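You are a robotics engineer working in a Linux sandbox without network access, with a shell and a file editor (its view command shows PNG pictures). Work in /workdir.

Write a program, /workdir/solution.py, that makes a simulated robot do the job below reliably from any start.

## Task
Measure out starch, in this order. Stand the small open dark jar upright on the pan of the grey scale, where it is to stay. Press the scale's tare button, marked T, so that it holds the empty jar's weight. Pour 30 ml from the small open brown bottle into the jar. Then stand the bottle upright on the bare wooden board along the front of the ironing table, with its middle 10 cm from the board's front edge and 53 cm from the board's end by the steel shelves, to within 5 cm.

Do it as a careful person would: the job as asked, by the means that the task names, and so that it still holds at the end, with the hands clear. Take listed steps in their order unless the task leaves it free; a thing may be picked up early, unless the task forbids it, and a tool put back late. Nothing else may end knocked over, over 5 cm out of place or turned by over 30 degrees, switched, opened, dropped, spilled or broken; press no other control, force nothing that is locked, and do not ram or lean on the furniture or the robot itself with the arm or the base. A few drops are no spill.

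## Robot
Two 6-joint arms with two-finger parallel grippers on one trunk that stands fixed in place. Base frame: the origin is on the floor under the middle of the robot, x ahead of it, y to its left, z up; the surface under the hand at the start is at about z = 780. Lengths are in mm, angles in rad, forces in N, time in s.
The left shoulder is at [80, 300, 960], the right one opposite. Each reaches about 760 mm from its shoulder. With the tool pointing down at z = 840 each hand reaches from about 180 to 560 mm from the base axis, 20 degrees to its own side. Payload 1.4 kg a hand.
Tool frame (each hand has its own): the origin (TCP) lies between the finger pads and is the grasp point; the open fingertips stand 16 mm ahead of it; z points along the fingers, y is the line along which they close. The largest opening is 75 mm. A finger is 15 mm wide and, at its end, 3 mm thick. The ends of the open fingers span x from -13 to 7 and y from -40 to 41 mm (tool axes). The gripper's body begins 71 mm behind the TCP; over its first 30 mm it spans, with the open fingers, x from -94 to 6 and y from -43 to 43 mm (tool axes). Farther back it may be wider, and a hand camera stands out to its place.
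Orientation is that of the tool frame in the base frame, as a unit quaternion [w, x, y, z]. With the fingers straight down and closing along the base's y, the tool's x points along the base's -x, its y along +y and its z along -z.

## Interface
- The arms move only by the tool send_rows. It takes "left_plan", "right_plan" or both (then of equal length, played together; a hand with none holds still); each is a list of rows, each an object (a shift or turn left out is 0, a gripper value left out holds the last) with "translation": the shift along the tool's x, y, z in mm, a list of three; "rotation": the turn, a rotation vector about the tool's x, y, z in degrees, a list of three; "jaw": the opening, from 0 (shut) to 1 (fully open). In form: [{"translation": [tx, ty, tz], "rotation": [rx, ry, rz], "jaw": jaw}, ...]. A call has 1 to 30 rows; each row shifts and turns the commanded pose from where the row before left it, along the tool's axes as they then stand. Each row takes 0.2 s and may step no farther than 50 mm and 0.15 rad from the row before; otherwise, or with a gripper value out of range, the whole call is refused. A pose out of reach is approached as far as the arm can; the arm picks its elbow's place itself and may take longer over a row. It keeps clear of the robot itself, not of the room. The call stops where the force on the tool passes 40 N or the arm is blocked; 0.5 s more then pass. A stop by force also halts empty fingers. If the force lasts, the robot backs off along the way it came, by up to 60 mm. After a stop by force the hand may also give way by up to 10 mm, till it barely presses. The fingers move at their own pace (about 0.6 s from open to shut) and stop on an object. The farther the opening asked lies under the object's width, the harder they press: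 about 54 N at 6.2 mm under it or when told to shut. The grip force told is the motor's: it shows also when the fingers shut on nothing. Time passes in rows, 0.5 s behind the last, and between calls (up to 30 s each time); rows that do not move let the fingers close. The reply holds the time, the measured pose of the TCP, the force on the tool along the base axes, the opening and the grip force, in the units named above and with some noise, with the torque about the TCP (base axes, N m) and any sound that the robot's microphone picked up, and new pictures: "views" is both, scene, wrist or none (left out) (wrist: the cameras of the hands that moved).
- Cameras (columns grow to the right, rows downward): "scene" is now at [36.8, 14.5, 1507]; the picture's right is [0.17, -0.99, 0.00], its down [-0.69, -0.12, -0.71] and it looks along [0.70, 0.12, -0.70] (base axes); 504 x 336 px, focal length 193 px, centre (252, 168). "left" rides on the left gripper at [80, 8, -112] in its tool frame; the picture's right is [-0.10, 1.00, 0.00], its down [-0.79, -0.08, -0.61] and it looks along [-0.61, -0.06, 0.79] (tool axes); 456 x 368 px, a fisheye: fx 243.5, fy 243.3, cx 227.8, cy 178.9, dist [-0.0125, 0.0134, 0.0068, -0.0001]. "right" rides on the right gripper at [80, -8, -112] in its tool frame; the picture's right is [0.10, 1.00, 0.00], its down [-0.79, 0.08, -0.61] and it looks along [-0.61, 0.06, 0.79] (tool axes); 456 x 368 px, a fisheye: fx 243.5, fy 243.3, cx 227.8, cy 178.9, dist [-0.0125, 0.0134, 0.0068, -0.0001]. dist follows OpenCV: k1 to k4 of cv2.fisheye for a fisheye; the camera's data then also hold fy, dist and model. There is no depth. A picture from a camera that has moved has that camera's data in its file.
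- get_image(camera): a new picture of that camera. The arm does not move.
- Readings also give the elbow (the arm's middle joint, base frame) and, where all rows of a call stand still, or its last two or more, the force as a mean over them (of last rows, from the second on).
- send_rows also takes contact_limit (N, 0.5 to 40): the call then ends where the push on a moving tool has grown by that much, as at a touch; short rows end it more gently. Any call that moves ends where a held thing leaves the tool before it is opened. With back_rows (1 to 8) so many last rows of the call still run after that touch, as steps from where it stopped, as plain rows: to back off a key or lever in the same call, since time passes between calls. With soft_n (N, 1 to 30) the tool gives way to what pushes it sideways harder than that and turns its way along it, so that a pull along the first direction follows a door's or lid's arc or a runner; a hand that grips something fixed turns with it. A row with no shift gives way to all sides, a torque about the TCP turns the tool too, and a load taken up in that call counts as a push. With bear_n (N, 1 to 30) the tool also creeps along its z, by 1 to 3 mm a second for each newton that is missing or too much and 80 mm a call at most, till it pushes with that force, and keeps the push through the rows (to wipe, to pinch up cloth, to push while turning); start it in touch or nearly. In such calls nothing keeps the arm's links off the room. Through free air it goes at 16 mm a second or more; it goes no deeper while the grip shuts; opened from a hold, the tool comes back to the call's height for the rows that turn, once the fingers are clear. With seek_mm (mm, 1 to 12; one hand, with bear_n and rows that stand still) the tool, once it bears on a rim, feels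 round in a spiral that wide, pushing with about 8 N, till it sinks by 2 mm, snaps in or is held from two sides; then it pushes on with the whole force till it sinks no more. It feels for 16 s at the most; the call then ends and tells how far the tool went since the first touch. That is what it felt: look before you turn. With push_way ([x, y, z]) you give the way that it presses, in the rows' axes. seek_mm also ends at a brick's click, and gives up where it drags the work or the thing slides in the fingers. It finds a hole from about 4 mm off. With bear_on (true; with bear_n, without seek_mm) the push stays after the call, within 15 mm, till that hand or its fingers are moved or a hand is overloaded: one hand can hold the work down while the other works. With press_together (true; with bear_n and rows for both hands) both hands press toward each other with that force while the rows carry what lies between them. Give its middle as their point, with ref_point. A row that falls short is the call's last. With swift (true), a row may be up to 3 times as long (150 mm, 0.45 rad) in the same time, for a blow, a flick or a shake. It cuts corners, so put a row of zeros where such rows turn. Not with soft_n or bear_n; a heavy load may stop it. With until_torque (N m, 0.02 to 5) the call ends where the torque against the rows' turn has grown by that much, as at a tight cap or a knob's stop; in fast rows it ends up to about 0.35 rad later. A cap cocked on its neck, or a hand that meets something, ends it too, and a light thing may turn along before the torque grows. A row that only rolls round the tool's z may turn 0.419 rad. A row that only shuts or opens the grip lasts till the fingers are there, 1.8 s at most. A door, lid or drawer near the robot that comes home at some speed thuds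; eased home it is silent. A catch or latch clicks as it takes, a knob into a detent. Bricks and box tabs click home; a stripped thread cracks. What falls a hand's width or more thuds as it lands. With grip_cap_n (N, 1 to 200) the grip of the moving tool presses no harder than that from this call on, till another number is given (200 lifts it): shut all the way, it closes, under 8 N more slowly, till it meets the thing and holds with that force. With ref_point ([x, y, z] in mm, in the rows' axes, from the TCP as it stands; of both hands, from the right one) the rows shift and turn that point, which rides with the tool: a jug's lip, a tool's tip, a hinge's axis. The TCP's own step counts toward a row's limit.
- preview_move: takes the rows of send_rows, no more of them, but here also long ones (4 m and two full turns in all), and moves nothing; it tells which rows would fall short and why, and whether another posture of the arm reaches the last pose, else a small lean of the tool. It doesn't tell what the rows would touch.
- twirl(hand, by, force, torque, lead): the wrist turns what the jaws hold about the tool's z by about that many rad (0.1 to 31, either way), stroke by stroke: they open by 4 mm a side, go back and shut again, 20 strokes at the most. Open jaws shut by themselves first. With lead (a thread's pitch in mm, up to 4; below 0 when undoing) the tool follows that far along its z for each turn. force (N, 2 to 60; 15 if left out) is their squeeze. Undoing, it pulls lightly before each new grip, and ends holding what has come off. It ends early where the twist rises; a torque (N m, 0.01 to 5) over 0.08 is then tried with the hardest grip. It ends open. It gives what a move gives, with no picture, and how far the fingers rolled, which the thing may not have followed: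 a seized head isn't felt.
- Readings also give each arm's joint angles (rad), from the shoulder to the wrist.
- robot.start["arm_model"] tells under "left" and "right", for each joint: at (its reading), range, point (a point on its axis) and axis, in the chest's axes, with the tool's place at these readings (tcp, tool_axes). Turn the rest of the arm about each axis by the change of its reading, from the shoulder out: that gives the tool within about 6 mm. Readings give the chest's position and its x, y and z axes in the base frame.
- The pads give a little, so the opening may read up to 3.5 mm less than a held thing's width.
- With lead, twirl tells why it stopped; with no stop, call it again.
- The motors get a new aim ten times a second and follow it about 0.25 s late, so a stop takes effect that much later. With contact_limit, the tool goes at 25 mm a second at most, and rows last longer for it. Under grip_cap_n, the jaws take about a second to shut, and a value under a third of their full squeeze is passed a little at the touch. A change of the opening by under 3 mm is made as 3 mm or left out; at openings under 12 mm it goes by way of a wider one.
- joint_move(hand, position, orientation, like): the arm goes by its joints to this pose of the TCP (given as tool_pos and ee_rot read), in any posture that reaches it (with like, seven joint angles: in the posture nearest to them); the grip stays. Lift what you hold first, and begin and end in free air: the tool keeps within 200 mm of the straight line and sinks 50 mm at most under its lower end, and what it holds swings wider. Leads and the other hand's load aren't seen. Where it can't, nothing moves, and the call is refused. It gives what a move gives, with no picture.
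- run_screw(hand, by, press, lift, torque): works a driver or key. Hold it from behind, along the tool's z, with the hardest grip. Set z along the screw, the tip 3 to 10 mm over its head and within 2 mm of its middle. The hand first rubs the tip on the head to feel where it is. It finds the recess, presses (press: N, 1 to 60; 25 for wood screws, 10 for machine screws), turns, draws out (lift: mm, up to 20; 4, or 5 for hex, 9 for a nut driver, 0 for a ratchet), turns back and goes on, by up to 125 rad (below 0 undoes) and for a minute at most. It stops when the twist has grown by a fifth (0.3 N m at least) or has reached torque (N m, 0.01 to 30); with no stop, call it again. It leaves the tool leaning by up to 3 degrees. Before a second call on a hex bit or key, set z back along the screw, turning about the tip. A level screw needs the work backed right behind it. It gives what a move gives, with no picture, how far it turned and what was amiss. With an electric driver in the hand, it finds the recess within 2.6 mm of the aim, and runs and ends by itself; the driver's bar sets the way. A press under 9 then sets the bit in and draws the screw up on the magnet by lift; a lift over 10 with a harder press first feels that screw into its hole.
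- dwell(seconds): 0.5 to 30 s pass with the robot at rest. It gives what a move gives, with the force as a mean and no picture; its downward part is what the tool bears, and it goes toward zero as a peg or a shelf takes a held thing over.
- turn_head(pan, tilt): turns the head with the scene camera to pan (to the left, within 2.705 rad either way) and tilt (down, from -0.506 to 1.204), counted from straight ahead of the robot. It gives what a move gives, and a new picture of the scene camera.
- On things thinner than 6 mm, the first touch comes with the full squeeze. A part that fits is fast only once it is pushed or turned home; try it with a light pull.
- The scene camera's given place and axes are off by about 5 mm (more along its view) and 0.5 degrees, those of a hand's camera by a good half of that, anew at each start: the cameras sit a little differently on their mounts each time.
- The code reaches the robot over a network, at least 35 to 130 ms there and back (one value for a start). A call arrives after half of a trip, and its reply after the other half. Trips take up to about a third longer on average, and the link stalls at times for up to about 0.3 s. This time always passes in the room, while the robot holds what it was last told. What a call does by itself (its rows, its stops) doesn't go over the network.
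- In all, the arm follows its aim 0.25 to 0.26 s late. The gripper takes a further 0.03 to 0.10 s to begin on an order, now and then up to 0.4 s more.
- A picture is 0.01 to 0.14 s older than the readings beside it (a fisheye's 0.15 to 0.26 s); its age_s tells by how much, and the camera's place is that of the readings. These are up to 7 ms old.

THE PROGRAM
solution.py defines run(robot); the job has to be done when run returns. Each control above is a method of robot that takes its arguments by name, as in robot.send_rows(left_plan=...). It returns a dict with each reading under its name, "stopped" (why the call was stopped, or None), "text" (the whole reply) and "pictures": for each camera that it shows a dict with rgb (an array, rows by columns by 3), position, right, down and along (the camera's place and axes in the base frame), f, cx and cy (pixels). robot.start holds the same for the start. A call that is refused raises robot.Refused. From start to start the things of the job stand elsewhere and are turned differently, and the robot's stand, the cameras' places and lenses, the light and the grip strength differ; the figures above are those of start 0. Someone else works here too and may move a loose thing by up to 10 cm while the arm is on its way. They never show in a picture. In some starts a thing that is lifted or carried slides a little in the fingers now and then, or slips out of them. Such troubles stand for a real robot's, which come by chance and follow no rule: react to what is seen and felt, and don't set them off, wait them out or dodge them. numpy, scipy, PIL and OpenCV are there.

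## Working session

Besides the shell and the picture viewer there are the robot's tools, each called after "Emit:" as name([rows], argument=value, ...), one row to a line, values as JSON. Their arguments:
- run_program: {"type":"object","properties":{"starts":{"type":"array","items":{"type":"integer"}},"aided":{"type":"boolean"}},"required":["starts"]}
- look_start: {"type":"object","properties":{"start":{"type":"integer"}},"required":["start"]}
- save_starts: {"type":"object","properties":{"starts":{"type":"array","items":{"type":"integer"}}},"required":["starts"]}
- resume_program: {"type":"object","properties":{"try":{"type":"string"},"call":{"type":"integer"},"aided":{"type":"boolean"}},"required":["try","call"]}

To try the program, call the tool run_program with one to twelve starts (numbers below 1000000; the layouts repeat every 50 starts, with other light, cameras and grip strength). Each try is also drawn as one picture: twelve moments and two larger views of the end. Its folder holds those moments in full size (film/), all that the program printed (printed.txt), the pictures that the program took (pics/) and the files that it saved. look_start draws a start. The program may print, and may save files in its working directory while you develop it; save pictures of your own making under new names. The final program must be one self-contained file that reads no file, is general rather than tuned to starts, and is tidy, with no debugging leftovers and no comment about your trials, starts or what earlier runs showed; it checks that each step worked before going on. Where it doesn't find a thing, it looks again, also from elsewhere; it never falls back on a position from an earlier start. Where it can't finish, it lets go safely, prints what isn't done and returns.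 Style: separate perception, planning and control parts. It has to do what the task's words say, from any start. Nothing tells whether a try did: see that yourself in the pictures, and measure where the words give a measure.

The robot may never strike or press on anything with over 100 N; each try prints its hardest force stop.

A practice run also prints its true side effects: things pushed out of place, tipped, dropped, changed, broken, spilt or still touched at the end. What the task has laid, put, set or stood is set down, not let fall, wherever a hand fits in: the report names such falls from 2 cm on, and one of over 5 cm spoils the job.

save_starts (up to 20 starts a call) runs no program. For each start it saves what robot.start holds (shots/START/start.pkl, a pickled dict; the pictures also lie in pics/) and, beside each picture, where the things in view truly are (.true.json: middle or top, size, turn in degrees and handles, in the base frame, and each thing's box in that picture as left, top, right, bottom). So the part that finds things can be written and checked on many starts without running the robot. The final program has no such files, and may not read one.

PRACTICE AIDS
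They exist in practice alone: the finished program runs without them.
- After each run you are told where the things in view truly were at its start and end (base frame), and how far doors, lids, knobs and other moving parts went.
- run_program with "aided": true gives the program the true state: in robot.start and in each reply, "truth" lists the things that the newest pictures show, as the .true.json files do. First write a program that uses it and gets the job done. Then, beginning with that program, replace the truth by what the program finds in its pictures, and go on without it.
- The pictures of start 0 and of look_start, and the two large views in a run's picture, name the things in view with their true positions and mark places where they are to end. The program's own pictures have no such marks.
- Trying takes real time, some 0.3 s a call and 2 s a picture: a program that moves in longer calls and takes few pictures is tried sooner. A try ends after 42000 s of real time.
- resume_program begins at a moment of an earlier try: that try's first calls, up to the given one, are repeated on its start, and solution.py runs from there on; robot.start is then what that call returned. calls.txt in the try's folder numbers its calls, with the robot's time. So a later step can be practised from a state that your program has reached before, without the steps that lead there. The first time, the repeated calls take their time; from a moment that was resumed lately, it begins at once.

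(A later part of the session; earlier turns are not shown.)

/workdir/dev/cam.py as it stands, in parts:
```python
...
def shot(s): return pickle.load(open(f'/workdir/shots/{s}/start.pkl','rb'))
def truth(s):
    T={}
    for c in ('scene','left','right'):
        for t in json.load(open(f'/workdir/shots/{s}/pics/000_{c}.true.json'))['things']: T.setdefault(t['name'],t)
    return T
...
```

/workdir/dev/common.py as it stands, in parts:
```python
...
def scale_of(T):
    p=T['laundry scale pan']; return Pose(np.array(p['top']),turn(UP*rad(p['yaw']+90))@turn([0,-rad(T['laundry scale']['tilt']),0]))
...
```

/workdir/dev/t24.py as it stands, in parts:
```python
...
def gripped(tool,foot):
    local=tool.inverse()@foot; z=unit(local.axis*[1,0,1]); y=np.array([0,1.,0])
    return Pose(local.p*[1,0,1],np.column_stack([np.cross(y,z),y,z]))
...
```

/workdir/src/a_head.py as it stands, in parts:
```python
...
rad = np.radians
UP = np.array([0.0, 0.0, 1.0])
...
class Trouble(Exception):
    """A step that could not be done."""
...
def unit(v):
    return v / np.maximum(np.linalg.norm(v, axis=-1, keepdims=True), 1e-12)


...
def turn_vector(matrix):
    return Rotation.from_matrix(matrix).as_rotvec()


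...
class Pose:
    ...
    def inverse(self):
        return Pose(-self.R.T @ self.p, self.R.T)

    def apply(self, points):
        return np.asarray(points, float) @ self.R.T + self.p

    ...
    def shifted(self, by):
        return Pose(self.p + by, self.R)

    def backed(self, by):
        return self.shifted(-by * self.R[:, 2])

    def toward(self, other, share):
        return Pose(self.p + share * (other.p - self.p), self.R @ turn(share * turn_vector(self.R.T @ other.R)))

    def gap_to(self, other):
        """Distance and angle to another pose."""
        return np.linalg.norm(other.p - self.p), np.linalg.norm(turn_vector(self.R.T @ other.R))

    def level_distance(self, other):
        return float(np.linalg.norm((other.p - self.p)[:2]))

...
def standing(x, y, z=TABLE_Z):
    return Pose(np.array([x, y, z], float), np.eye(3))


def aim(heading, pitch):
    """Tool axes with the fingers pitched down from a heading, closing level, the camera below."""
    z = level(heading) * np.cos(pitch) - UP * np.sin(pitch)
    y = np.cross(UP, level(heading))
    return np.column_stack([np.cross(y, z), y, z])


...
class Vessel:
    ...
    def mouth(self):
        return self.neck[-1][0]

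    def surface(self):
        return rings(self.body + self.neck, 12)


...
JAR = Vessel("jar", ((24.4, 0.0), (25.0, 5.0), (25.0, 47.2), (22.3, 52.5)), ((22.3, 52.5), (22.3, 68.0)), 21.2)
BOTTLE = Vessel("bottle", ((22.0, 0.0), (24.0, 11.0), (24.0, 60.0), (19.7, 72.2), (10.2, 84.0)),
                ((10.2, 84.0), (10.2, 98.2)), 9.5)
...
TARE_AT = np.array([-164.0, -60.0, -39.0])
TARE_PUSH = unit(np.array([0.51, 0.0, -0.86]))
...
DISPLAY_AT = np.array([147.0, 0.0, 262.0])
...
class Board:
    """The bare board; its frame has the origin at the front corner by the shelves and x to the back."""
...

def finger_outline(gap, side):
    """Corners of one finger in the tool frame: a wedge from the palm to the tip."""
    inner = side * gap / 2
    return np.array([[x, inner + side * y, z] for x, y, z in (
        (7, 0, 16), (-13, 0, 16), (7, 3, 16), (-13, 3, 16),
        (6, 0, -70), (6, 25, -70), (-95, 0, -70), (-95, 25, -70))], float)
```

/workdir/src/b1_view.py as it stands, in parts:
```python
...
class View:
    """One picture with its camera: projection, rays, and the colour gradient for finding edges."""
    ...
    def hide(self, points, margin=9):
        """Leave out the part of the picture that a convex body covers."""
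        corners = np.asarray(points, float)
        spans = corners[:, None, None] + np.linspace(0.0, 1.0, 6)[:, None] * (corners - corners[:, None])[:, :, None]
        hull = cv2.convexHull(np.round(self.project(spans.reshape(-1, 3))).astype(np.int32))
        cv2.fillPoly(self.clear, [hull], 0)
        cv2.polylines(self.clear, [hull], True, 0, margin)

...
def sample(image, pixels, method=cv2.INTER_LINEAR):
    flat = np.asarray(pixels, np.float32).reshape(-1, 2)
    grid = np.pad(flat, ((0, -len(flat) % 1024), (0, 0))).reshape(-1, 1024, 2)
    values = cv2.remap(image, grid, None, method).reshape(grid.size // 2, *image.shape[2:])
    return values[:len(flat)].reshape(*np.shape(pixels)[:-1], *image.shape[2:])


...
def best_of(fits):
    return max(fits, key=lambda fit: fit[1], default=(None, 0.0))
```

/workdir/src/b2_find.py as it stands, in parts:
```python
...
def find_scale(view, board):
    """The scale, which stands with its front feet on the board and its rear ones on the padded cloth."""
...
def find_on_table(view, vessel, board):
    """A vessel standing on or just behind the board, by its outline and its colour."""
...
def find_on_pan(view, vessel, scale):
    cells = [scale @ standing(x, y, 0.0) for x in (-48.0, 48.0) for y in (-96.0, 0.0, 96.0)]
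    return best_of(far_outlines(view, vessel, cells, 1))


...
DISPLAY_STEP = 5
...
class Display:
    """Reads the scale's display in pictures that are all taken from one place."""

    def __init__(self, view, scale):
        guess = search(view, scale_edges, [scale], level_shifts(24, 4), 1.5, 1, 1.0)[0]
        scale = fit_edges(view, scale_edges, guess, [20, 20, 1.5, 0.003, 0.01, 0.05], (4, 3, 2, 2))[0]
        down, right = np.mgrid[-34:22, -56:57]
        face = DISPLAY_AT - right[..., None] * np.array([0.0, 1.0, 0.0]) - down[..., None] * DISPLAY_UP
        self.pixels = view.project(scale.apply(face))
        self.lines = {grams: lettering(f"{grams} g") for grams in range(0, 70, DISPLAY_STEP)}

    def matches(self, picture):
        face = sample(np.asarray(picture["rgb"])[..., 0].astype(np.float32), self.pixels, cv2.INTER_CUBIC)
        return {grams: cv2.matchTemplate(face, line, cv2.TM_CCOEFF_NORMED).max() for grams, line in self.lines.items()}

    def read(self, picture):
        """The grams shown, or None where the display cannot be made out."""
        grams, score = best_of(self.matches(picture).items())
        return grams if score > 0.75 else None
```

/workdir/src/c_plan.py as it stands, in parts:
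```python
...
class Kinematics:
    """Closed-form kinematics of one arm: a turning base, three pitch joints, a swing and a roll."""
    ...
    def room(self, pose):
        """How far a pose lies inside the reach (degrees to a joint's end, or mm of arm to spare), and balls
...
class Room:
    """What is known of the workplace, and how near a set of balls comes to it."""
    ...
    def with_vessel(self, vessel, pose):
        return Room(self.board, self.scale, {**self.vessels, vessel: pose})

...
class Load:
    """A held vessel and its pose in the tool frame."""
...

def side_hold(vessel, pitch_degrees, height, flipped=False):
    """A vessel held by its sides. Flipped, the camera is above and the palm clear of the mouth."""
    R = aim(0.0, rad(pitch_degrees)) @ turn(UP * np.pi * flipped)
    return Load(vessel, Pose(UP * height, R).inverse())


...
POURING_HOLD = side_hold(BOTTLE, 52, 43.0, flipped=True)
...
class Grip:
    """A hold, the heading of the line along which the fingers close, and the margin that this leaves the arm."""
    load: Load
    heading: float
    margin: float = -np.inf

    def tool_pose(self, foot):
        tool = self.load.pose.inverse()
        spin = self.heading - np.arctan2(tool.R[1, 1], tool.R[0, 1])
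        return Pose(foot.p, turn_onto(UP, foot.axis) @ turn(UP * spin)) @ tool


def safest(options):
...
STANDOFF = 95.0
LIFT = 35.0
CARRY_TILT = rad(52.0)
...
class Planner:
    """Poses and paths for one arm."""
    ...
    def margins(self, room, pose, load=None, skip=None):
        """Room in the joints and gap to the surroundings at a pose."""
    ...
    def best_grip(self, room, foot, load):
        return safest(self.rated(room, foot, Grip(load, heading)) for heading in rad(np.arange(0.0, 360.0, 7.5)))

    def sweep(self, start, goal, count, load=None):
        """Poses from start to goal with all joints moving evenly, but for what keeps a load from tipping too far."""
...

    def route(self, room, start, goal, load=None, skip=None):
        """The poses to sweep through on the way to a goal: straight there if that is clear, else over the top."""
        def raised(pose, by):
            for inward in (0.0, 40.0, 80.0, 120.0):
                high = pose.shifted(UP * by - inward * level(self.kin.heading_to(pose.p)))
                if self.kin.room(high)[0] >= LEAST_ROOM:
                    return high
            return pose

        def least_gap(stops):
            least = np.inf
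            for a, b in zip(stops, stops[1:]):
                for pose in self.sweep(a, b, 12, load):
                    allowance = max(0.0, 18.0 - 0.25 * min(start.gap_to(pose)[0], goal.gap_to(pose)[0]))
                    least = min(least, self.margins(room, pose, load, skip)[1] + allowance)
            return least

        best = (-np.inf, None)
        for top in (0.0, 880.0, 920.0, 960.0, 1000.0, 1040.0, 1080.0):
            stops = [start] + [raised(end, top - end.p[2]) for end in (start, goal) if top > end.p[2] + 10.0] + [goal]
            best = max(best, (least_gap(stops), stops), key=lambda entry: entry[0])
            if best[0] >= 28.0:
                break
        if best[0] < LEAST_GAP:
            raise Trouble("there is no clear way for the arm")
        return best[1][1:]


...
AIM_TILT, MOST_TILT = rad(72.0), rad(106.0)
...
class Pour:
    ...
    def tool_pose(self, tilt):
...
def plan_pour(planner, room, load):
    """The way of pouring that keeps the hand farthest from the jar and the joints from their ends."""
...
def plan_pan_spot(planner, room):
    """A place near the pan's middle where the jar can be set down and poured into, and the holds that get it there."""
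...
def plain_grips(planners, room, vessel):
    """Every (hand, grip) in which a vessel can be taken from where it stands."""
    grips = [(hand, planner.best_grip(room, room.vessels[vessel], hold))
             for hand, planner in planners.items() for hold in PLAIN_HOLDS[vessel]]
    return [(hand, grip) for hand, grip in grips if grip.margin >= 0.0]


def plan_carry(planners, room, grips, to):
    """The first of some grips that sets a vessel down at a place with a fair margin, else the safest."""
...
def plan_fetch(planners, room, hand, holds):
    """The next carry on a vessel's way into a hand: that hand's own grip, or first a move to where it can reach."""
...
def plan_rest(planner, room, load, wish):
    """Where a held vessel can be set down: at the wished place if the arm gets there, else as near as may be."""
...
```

```bash
cd /workdir && cat > src/d_ctrl.py <<'EOF'
# ======================================================================================
# Control
# ======================================================================================

ROWS_PER_CALL = 30
HELD_GAPS = (38.0, 54.0)


class Head:
    def __init__(self, robot):
        self.robot = robot

    def look(self, pan, tilt):
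        return View(self.robot.turn_head(pan=float(pan), tilt=float(tilt))["pictures"]["scene"])

    def picture(self):
        return self.robot.get_image(camera="scene")["pictures"]["scene"]


class Hand:
    """One arm with its gripper and camera. All moves are sent as steps from the pose that was last measured."""

    def __init__(self, robot, name):
        self.robot, self.name = robot, name
        self.plan = Planner(Kinematics(robot.start["arm_model"][name], np.array(robot.start["chest position"])))
        self.load = None
        self._read(robot.start)

    def _read(self, reply):
        w, x, y, z = reply[self.name + "_ee_rot"]
        self.pose = Pose(np.array(reply[self.name + "_tool_pos"], float), Rotation.from_quat([x, y, z, w]).as_matrix())
        self.gap = reply[self.name + "_finger_gap"]
        return reply

    def _send(self, rows, **options):
        reply = self._read(self.robot.send_rows(**{self.name + "_plan": rows}, **options))
        if self.load and not self.holds():
            lost, self.load = self.load.vessel, None
            raise Trouble(f"the {lost.name} has left the fingers")
        if reply["stopped"]:
            raise Trouble(f"the {self.name} arm was stopped: {reply['stopped']}")
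        return reply

    def holds(self):
        return HELD_GAPS[0] < self.gap < HELD_GAPS[1]

    def look(self, past_fingers=True):
        view = View(self._read(self.robot.get_image(camera=self.name))["pictures"][self.name])
        for side in (-1, 1) if past_fingers else ():
            view.hide(self.pose.apply(finger_outline(self.gap, side)))
        return view

    def follow(self, poses, **options):
        """One row from each pose to the next."""
        steps = [a.inverse() @ b for a, b in zip(poses, poses[1:])]
        return self._send([{"translation": step.p.tolist(), "rotation": np.degrees(turn_vector(step.R)).tolist()}
                           for step in steps], **options)

    def play(self, path, speed):
        """Follow a finely sampled path at up to speed mm/s, easing in and out."""
        lengths = [max(d, 250.0 * a) for d, a in (one.gap_to(other) for one, other in zip(path, path[1:]))]
        along = np.concatenate([[0.0], np.cumsum(lengths) + 1e-6 * np.arange(1, len(path))])
        step = min(0.2 * speed, 33.0)
        breaks = np.linspace(0.0, along[-1], int(along[-1] // (step * (ROWS_PER_CALL - 6))) + 2)
        for begin, end in zip(breaks, breaks[1:]):
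            count = int(np.ceil((end - begin) / step)) + (3 if end - begin > step else 0)
            pace = np.minimum(np.minimum(np.arange(1, count + 1), np.arange(count, 0, -1)), 4.0)
            places = np.interp(begin + (end - begin) * np.cumsum([0.0, *pace]) / pace.sum(), along, np.arange(len(path)))
            index = np.minimum(places.astype(int), len(path) - 2)
            self.follow([path[i].toward(path[i + 1], place - i) for i, place in zip(index, places)])

    def line(self, goal, speed=80.0):
        self.play([self.pose, goal], speed)

    def reach(self, goal, speed=80.0, within=2.0):
        """Go straight to a pose, and take out what the soft joints leave between it and the tool."""
        for _ in range(4):
            distance, angle = self.pose.gap_to(goal)
            if distance < within and angle < rad(0.8):
                return
            self.line(goal, speed)
        if self.pose.gap_to(goal)[0] > within + 10.0:
            raise Trouble(f"the {self.name} arm did not get where it was sent")

    def travel(self, room, goal, within=4.0):
        for stop in self.plan.route(room, self.pose, goal, self.load):
            self.play(self.plan.sweep(self.pose, stop, 40, self.load), 80.0 if self.load else 160.0)
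        self.reach(goal, within=within)

    def press(self, way, force, most):
        """Creep along a direction till the tool bears on something with a force; returns how far it went."""
        start = self.pose.p
        for _ in range(6):
            before = self.pose.p
            self._send([{}] * 6, bear_n=force, push_way=(way @ self.pose.R).tolist())
            if (self.pose.p - start) @ way > most:
                break
            if (self.pose.p - before) @ way < 1.5:
                return (self.pose.p - start) @ way
        raise Trouble(f"the {self.name} hand met nothing")

    def jaws(self, opening):
        self._send([{"jaw": opening}] + [{}] * 3)

    def release(self):
        self.load = None
        self.jaws(1.0)

    def wait(self, seconds):
        self._read(self.robot.dwell(seconds=seconds))


EOF
python3 - <<'EOF'
p='/workdir/src/c_plan.py'; s=open(p).read()
s=s.replace("def route(self, room, start, goal, load=None, skip=None):","def route(self, room, start, goal, load=None):").replace("self.margins(room, pose, load, skip)[1] + allowance","self.margins(room, pose, load)[1] + allowance")
s=s.replace('''def side_hold(''','''def gripped(vessel, tool, foot):
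    """The load that a standing vessel becomes once the fingers have centred it."""
    local = tool.inverse() @ foot
    axis, closing = unit(local.axis * [1.0, 0.0, 1.0]), np.array([0.0, 1.0, 0.0])
    return Load(vessel, Pose(local.p * [1.0, 0.0, 1.0], np.column_stack([np.cross(closing, axis), closing, axis])))


def side_hold(''')
s=s.replace('''    margin: float


def free_spots''','''    margin: float

    @property
    def vessel(self):
        return self.grip.load.vessel


def free_spots''')
s+='''def parking(side):
    """Where a hand waits, high and to its own side (1 left, -1 right), out of the head's view of the table."""
    return Pose(np.array([280.0, side * 440.0, 1030.0]), aim(side * rad(35.0), rad(70.0)))


def pressing_pose(scale, button):
    """The tool with the tips of its shut fingers on the tare button."""
    way = scale.R @ TARE_PUSH
    R = aim(np.arctan2(way[1], way[0]), -np.arcsin(way[2]))
    return Pose(button - R @ FINGERTIP, R)


def head_turn_for(view, point):
    """Pan and tilt that put a point near the picture's upper right corner, where the lens shows it largest."""
    way, wish = unit(point - view.pose.p), unit(np.array([*(0.66 * view.centre * [1.0, -1.0] / view.focal), 1.0]))

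    def misfit(angles):
        axes = aim(*angles)
        return np.array([-way @ axes[:, 1], way @ axes[:, 0], way @ axes[:, 2]]) - wish

    return least_squares(misfit, [0.5, 0.9], bounds=([-2.0, 0.0], [2.0, 1.2])).x


'''
open(p,'w').write(s)
p='/workdir/src/a_head.py'; s=open(p).read()
s=s.replace('''def finger_outline(''','''FINGERTIP = np.array([-2.0, 0.0, 16.0])


def finger_outline(''')
open(p,'w').write(s)
EOF
cat > src/e_job.py <<'EOF'
# ======================================================================================
# The job: look, choose the next action from what is seen, do it, and look again
# ======================================================================================

WANTED_GRAMS = 30
GOAL_FROM_FRONT, GOAL_FROM_END, GOAL_WITHIN = 100.0, 530.0, 30.0
SURVEY_TURNS = ((0.1, 0.9), (0.3, 0.8), (-0.15, 0.8), (0.55, 0.75), (0.2, 1.05))
MOST_ACTIONS, MOST_TROUBLES = 20, 8


class Job:
    def __init__(self, robot):
        self.head = Head(robot)
        self.hands = {name: Hand(robot, name) for name in ("left", "right")}
        self.planners = {name: hand.plan for name, hand in self.hands.items()}
        self.parks = {"left": parking(1.0), "right": parking(-1.0)}
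        self.board = self.room = None
        self.views = []
        self.tared = self.poured = False

    # ---- looking ----

    def sightings(self):
        for index, head_turn in enumerate(SURVEY_TURNS):
            if index == len(self.views):
                self.views.append(self.head.look(*head_turn))
            yield self.views[index]

    def locate(self, name, finder, fair, sure):
        """Where a thing is, from one sure sighting or from two fair ones that agree."""
        seen = []
        for view in self.sightings():
            pose, score = finder(view)
            if score >= sure or (score >= fair and any(pose.gap_to(other)[0] < 25.0 for other in seen)):
                return pose
            if score >= fair:
                seen.append(pose)
        raise Trouble(f"the {name} is not to be seen")

    def survey(self):
        self.views = []
        board = self.board = self.board or Board(self.locate("board", find_board, 0.38, 1.0))
        scale = self.locate("scale", lambda view: find_scale(view, board), 0.4, 0.55)
        jar = self.locate("jar", lambda view: best_of([find_on_pan(view, JAR, scale), find_on_table(view, JAR, board)]), 0.45, 0.62)
        bottle = self.locate("bottle", lambda view: find_on_table(view, BOTTLE, board), 0.3, 0.55)
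        self.room = Room(board, scale, {JAR: jar, BOTTLE: bottle})

    def see_vessel(self, hand, vessel, guess, reach):
        pose, score = close_look(hand.look(), vessel, guess, reach)
        if score < 0.5:
            raise Trouble(f"the {vessel.name} is not where it was")
        return pose

    def see_load(self, hand):
        """Measure how the vessel sits in the fingers now."""
        pose, score = find_held(hand.look(past_fingers=False), hand.load.vessel, hand.pose, hand.load.pose)
        if score >= 0.5:
            hand.load = replace(hand.load, pose=pose)

    def face_display(self):
        head_turn = head_turn_for(self.views[0], self.room.scale.apply(DISPLAY_AT))
        return Display(self.head.look(*head_turn), self.room.scale)

    def weight(self, display):
        for _ in range(3):
            grams = display.read(self.head.picture())
            if grams is not None:
                return grams
        raise Trouble("the display cannot be read")

    # ---- handling ----

    def unfold(self):
        for name, hand in self.hands.items():
            hand.line(hand.pose.shifted(UP * 80.0))
            hand.play(hand.plan.sweep(hand.pose, self.parks[name], 40), 160.0)

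    def park(self):
        for name, hand in self.hands.items():
            if hand.pose.gap_to(self.parks[name])[0] > 40.0:
                hand.travel(self.room, self.parks[name], within=15.0)

    def pick(self, hand, grip):
        vessel = grip.load.vessel
        foot = self.room.vessels[vessel]
        hand.travel(self.room, grip.tool_pose(foot).backed(STANDOFF))
        foot = self.see_vessel(hand, vessel, foot, 40.0)
        hand.reach(grip.tool_pose(foot).backed(STANDOFF), within=6.0)
        try:
            for standoff in (45.0, 0.0):
                hand.reach(grip.tool_pose(foot).backed(standoff), 60.0)
                foot = self.see_vessel(hand, vessel, foot, 10.0)
            hand.reach(grip.tool_pose(foot), 30.0, within=3.0)
            load = gripped(vessel, hand.pose, foot)
            hand.jaws(0.0)
            if not hand.holds():
                raise Trouble(f"the fingers missed the {vessel.name}")
            hand.load = load
            hand.reach(hand.pose.shifted(UP * LIFT), 40.0, within=5.0)
        except Trouble:
            self.leave(hand)
            raise
        self.see_load(hand)

    def leave(self, hand):
        hand.release()
        hand.line(hand.pose.backed(STANDOFF), 60.0)

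    def put(self, hand, foot):
        vessel = hand.load.vessel
        grip = hand.plan.best_grip(self.room, foot, hand.load)
        hand.travel(self.room, grip.tool_pose(foot).shifted(UP * LIFT))
        self.see_load(hand)
        hand.reach(replace(grip, load=hand.load).tool_pose(foot).shifted(UP * 20.0), 40.0)
        hand.press(-UP, 2.0, 50.0)
        self.room = self.room.with_vessel(vessel, hand.pose @ hand.load.pose)
        self.leave(hand)

    def carry(self, carry):
        hand = self.hands[carry.hand]
        self.pick(hand, carry.grip)
        self.put(hand, carry.to)

    # ---- the steps ----

    def goal(self):
        return standing(*self.board.spot(GOAL_FROM_FRONT, GOAL_FROM_END))

    def jar_on_pan(self):
        return self.room.scale.local(self.room.vessels[JAR].p)[2] > -20.0

    def bottle_at_goal(self):
        return self.room.vessels[BOTTLE].level_distance(self.goal()) < GOAL_WITHIN

    def stand_jar(self):
        spot, holds = plan_pan_spot(self.planners["right"], self.room)
        carry = plan_fetch(self.planners, self.room, "right", holds)
        if carry.margin < 0.0:
            raise Trouble("the jar cannot be reached")
        self.carry(replace(carry, to=carry.to or spot))

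    def tare(self):
        hand, scale = self.hands["right"], self.room.scale
        display = self.face_display()
        button = scale.apply(TARE_AT)
        hand.travel(self.room, pressing_pose(scale, button).backed(75.0))
        hand.jaws(0.0)
        for standoff in (40.0, 15.0):
            found, score = find_button(hand.look(), scale.shifted(button - scale.apply(TARE_AT)))
            if score < 0.5:
                raise Trouble("the tare button is not to be seen")
            button = found.p
            hand.reach(pressing_pose(scale, button).backed(standoff), 50.0, within=1.5)
        touch = pressing_pose(scale, button)
        try:
            for force in (8.0, 16.0, 26.0):
                hand.press(touch.axis, force, 40.0)
                hand.reach(touch.backed(15.0), 50.0)
                if self.weight(display) == 0:
                    self.tared = True
                    return
            raise Trouble("the scale did not take the tare")
        finally:
            hand.line(hand.pose.backed(60.0))
            hand.release()

    def aim_lip(self, hand, pour, reach):
        """The pour, set right by one look at the bottle in the fingers and at the jar's mouth."""
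        self.see_load(hand)
        view = hand.look()
        view.hide((hand.pose @ hand.load.pose).apply(BOTTLE.surface()), 3)
        jar, score = close_look(view, JAR, Pose(pour.mouth, self.room.scale.R) @ standing(0.0, 0.0, -JAR.height), reach)
        if score < 0.5:
            raise Trouble("the jar is not where it was")
        return replace(pour, load=hand.load, mouth=jar.apply(UP * JAR.height))

    def meter(self, hand, pour, display):
        """Tip the bottle step by step till the display shows the wanted weight, then cut the stream off."""
        def tip(by, rows=1, **options):
            nonlocal tilt
            tilts, tilt = np.linspace(tilt, tilt + by, rows + 1), tilt + by
            return hand.follow([pour.tool_pose(value) for value in tilts], **options)

        def run_up(grams):
            while grams < WANTED_GRAMS:
                if tilt > MOST_TILT:
                    raise Trouble("the bottle gives no more")
                near = grams >= WANTED_GRAMS - 2 * DISPLAY_STEP
                grams = display.read(tip(rad(1.5 if near else 2.0), views="scene")["pictures"]["scene"])
                if grams is None:
                    grams = self.weight(display)
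                for _ in range(6 if near else 0):
                    if grams < WANTED_GRAMS:
                        grams = self.weight(display)

        tilt, grams = AIM_TILT, self.weight(display)
        try:
            while grams < WANTED_GRAMS:
                run_up(grams)
                tip(-rad(14.0), 3)
                hand.wait(2.0)
                grams = self.weight(display)
        finally:
            tip(CARRY_TILT - tilt, 12)
        return grams

    def pour(self):
        carry = plan_fetch(self.planners, self.room, "right", [POURING_HOLD])
        if carry.margin < 0.0:
            raise Trouble("the bottle cannot be reached")
        if carry.to:
            return self.carry(carry)
        hand, display = self.hands["right"], self.face_display()
        self.pick(hand, carry.grip)
        pour = plan_pour(hand.plan, self.room, hand.load)
        hand.travel(self.room, pour.standoff)
        for tilt, reach in ((CARRY_TILT, 40.0), (rad(64.0), 10.0), (AIM_TILT, 10.0), (AIM_TILT, 10.0)):
            pour = self.aim_lip(hand, pour, reach)
            hand.reach(pour.tool_pose(tilt), 40.0, within=1.5)
        print(f"The scale shows {self.meter(hand, pour, display)} g of starch.")
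        self.poured = True
        hand.line(pour.standoff, 50.0)
        self.put(hand, plan_rest(hand.plan, self.room, hand.load, self.goal()))

    def stand_bottle(self):
        carry = plan_carry(self.planners, self.room, plain_grips(self.planners, self.room, BOTTLE), self.goal())
        if carry.margin < 0.0:
            raise Trouble("the bottle cannot be brought to its place")
        self.carry(carry)

    # ---- the whole ----

    def open_steps(self):
        steps = (("stand the jar on the pan", self.stand_jar, self.room and self.jar_on_pan()),
                 ("tare the scale", self.tare, self.tared),
                 ("pour the starch", self.pour, self.poured),
                 ("stand the bottle on the board", self.stand_bottle, self.room and self.bottle_at_goal()))
        return [(words, action) for words, action, done in steps if not done]

    def free_hands(self):
        for hand in self.hands.values():
            if hand.load:
                self.put(hand, plan_rest(hand.plan, self.room, hand.load, standing(410.0, 80.0)))
            elif hand.gap < 60.0:
                hand.release()
        self.park()

    def work(self):
        self.unfold()
        troubles = 0
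        for _ in range(MOST_ACTIONS):
            try:
                self.free_hands()
                self.survey()
                if troubles > MOST_TROUBLES or not self.open_steps():
                    break
                self.open_steps()[0][1]()
            except Trouble as trouble:
                troubles += 1
                print(f"Trouble: {trouble}.")
        for words, _ in self.open_steps():
            print(f"Not done: {words}.")


def run(robot):
    Job(robot).work()
EOF
cat > dev/tail.py <<'EOF'


# ---------------- development logging ----------------
import pickle, time as _time
np.set_printoptions(precision=1, suppress=True, linewidth=200)
LOG, LINES, STATE = [], [], dict(t=0.0, truth={}, calls=0, pic=None)
NAME = {'jar': 'small dark jar', 'bottle': 'brown starch bottle'}
def say(*a): LINES.append('%4d %6.1f ' % (STATE['calls'], STATE['t']) + ' '.join(('%.2f' % x if isinstance(x, (float, np.floating)) else str(x)) for x in a))
_print = print
def print(*a): say('##', *a); _print('[%d %.0fs]' % (STATE['calls'], STATE['t']), *a)
class Spy:
    def __init__(s, r): s.r = r; s.start = r.start; s.Refused = r.Refused
    def __getattr__(s, n):
        def f(**k):
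            r = getattr(s.r, n)(**k); STATE['calls'] += 1; STATE['t'] = r['time']
            if r.get('truth'): STATE['truth'] = {t['name']: t for t in r['truth']}
            for c, p in (r.get('pictures') or {}).items(): STATE['pic'] = p
            h = 'left' if 'left_plan' in k else 'right'
            extra = [l for l in r['text'].split('\n') if not l.startswith(('left_', 'right_', 'time', 'chest', 'head')) and l.strip()]
            if n == 'send_rows' and (VERBOSE or 'bear_n' in k or r['stopped'] or any('sound' in l or 'short' in l for l in extra)):
                say('   ', h[0], len(k[h + '_plan']), k.get('bear_n', ''), np.array(r[h + '_tool_pos']), 'F', np.array(r[h + '_wrist_force']), 'gap', r[h + '_finger_gap'], r['stopped'] or '', ' | '.join(extra)[:260])
            return r
        return f
VERBOSE = False
def true_of(v):
    t = STATE['truth'].get(NAME[v.name]); return (np.array(t['centre']), t['tilt']) if t else ''
def keep(tag, **k): LOG.append(dict(tag=tag, pic=STATE['pic'], call=STATE['calls'], truth=STATE['truth'], **k)); return '#%d' % (len(LOG) - 1)
_close_look, _find_held, _find_button, _read = close_look, find_held, find_button, Display.read
def close_look(view, vessel, guess, reach, *a):
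    p, s = _close_look(view, vessel, guess, reach, *a)
    say('  look', keep('look', vessel=vessel.name, pose=(p.p, p.R), guess=(guess.p, guess.R), reach=reach, score=s, clear=np.packbits(view.clear)), vessel.name, s, 'mid', p.apply(UP * vessel.height / 2), 'd', p.p - guess.p, 'lean', np.degrees(p.axis[:2]), true_of(vessel)); return p, s
def find_held(view, vessel, tool, guess):
    p, s = _find_held(view, vessel, tool, guess); w = tool @ p
    say('  held', keep('held', vessel=vessel.name, pose=(w.p, w.R), tool=(tool.p, tool.R), guess=(guess.p, guess.R), score=s), vessel.name, s, 'mid', p.apply(UP * vessel.height / 2), 'top', p.apply(UP * vessel.height), 'ang %.1f' % np.degrees(np.arctan2(p.axis[0], -p.axis[2])), 'at', w.apply(UP * vessel.height / 2), true_of(vessel)); return p, s
def find_button(view, *a):
    p, s = _find_button(view, *a); say('  button', keep('button', pose=p and (p.p, p.R), score=s), s, p and p.p); return p, s
def read(self, picture):
    g = _read(self, picture); m = sorted(self.matches(picture).values())
    face = sample(np.asarray(picture['rgb']), self.pixels, cv2.INTER_CUBIC); LOG.append(dict(tag='display', face=face, grams=g, t=STATE['t']))
    T = STATE['truth'].get(NAME['bottle']); say('  display', g, m[-1], m[-2], T['tilt'] if T else ''); return g
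Display.read = read
def _wrap(name):
    f = getattr(Job, name)
    def g(self, *a):
        if name == 'locate':
            def finder(view, _f=a[1]):
                p, s = _f(view); say('  find', a[0], s, p.p); return p, s
            return f(self, a[0], finder, *a[2:])
        say(name, *[getattr(x, 'name', None) or getattr(x, 'p', None) if not isinstance(x, Pose) else x.p for x in a if isinstance(x, (Hand, Pose))], *['m%.0f' % x.margin for x in a if hasattr(x, 'margin')]); r = f(self, *a)
        if name == 'survey': say('  truth', keep('survey'), true_of(JAR), true_of(BOTTLE), 'goal', self.goal().p)
        return r
    setattr(Job, name, g)
for _n in ('survey', 'locate', 'pick', 'put', 'tare', 'meter', 'stand_jar', 'stand_bottle', 'pour'): _wrap(_n)
_run = run
def run(robot):
    try: _run(Spy(robot))
    finally:
        open('log.txt', 'w').write('\n'.join(LINES) + '\n'); pickle.dump(LOG, open('log.pkl', 'wb'))
EOF
cat > dev/mk.sh <<'EOF'
cd /workdir; cat src/a_head.py src/b1_view.py src/b2_find.py src/c_plan.py src/d_ctrl.py src/e_job.py > solution.py
if [ "$1" != final ]; then cat dev/tail.py >> solution.py; echo "$1" >> solution.py; fi
python3 -c "import solution"
EOF
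sh dev/mk.sh "VERBOSE=True"; cd dev; python3 - <<'EOF'
from common import *
v=View(cam.shot(0)['pictures']['scene']); S=scale_of(cam.truth(0)); print(head_turn_for(v,S.apply(DISPLAY_AT))*100)
print(aim(0.173,0.78),v.pose.R)
EOF
```

```text
[ 41.  105.6]
[[-0.7 -0.2  0.7]
 [-0.1  1.   0.1]
 [-0.7  0.  -0.7]] [[ 0.2 -0.7  0.7]
 [-1.  -0.1  0.1]
 [-0.  -0.7 -0.7]]
```

Emit:
run_program(starts=[0], aided=true)

```text
start 0: the program crashed; ended at 24 s after 8 calls; force stops 0; side effects: none; picture: runs/009_start0/film.png
truly, at the start (base frame, mm): small dark jar middle [467.0, 100.0, 814.0], turned 7.0 degrees; laundry scale pan top [641.0, -206.0, 893.0], turned -95.0 degrees; laundry scale tare button middle [475.0, -252.0, 845.0], slid to -0.0 (shut 0.0, open 2.0); brown starch bottle middle [497.0, 263.0, 829.0], turned -176.0 degrees; bare front board top [410.0, -30.0, 780.0], turned -90.0 degrees; iron rest middle [610.0, 414.0, 793.0], turned -90.0 degrees; laundry scale middle [617.0, -203.0, 997.0], turned -95.0 degrees; small jar's cap middle [640.0, 224.0, 787.0], turned -90.0 degrees; starch bottle's cap middle [660.0, 124.0, 787.0], turned -90.0 degrees
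truly, at the end (base frame, mm): small dark jar middle [467.0, 100.0, 814.0], turned 7.0 degrees; laundry scale pan top [641.0, -206.0, 893.0], turned -95.0 degrees; laundry scale tare button middle [475.0, -252.0, 845.0], slid to -0.0 (shut 0.0, open 2.0); brown starch bottle middle [497.0, 263.0, 829.0], turned -176.0 degrees; bare front board top [410.0, -30.0, 780.0], turned -90.0 degrees; starch bottle's cap middle [660.0, 124.0, 787.0], turned -90.0 degrees; small jar's cap middle [640.0, 224.0, 787.0], turned -90.0 degrees; iron rest middle [610.0, 414.0, 793.0], turned -90.0 degrees; laundry scale middle [617.0, -203.0, 997.0], turned -95.0 degrees
truly, parts that move: laundry scale tare button slides from 0 (shut) to 2 (open) mm: -0 at the start, -0 to -0 on the way, -0 at the end
Traceback (most recent call last):
  File "solution.py", line 1390, in run
    try: _run(Spy(robot))
         ~~~~^^^^^^^^^^^^
  File "solution.py", line 1334, in run
    Job(robot).work()
    ~~~~~~~~~~~~~~~^^
  File "solution.py", line 1325, in work
    self.open_steps()[0][1]()
    ~~~~~~~~~~~~~~~~~~~~~~~^^
  File "solution.py", line 1383, in g
    say(name, *[getattr(x, 'name', None) or getattr(x, 'p', None) if not isinstance(x, Pose) else x.p for x in a if isinstance(x, (Hand, Pose))], *['m%.0f' % x.margin for x in a if hasattr(x, 'margin')]); r = f(self, *a)
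                                                                                                                                                                                                                 ~^^^^^^^^^^
  File "solution.py", line 1208, in stand_jar
    self.carry(replace(carry, to=carry.to or spot))
    ~~~~~~~~~~^^^^^^^^^^^^^^^^^^^^^^^^^^^^^^^^^^^^^
  File "solution.py", line 1189, in carry
    self.pick(hand, carry.grip)
    ~~~~~~~~~^^^^^^^^^^^^^^^^^^
  File "solution.py", line 1383, in g
    say(name, *[getattr(x, 'name', None) or getattr(x, 'p', None) if not isinstance(x, Pose) else x.p for x in a if isinstance(x, (Hand, Pose))], *['m%.0f' % x.margin for x in a if hasattr(x, 'margin')]); r = f(self, *a)
                                                                                                                                                                                                                 ~^^^^^^^^^^
  File "solution.py", line 1155, in pick
    foot = self.see_vessel(hand, vessel, foot, 40.0)
  File "solution.py", line 1117, in see_vessel
    pose, score = close_look(hand.look(), vessel, guess, reach)
                             ~~~~~~~~~^^
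  File "solution.py", line 1004, in look
    view = View(self._read(self.robot.get_image(camera=self.name))["pictures"][self.name])
                           ~~~~~~~~~~~~~~~~~~~~^^^^^^^^^^^^^^^^^^
  File "solution.py", line 1349, in f
    r = getattr(s.r, n)(**k); STATE['calls'] += 1; STATE['t'] = r['time']
                                                                ~^^^^^^^^
KeyError: 'time'
```

Emit:
run_program(starts=[0], aided=true)

```text
start 0: the program ran to its end; ended at 267 s after 169 calls; force stops 0; side effects: none; picture: runs/010_start0/film.png
truly, at the start (base frame, mm): small dark jar middle [467.0, 100.0, 814.0], turned 7.0 degrees; laundry scale pan top [641.0, -206.0, 893.0], turned -95.0 degrees; laundry scale tare button middle [475.0, -252.0, 845.0], slid to -0.0 (shut 0.0, open 2.0); brown starch bottle middle [497.0, 263.0, 829.0], turned -176.0 degrees; bare front board top [410.0, -30.0, 780.0], turned -90.0 degrees; iron rest middle [610.0, 414.0, 793.0], turned -90.0 degrees; laundry scale middle [617.0, -203.0, 997.0], turned -95.0 degrees; small jar's cap middle [640.0, 224.0, 787.0], turned -90.0 degrees; starch bottle's cap middle [660.0, 124.0, 787.0], turned -90.0 degrees
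truly, at the end (base frame, mm): small dark jar middle [623.0, -220.0, 926.0], turned -22.0 degrees; laundry scale pan top [641.0, -205.0, 893.0], turned -95.0 degrees; laundry scale tare button middle [475.0, -252.0, 845.0], slid to -0.0 (shut 0.0, open 2.0); brown starch bottle middle [372.0, 52.0, 829.0], turned 124.0 degrees; bare front board top [410.0, -30.0, 780.0], turned -90.0 degrees; iron rest middle [610.0, 414.0, 793.0], turned -90.0 degrees
truly, parts that move: laundry scale tare button slides from 0 (shut) to 2 (open) mm: -0 at the start, -0 to 2 on the way, -0 at the end
[151 231s] The scale shows 35 g of starch.
```

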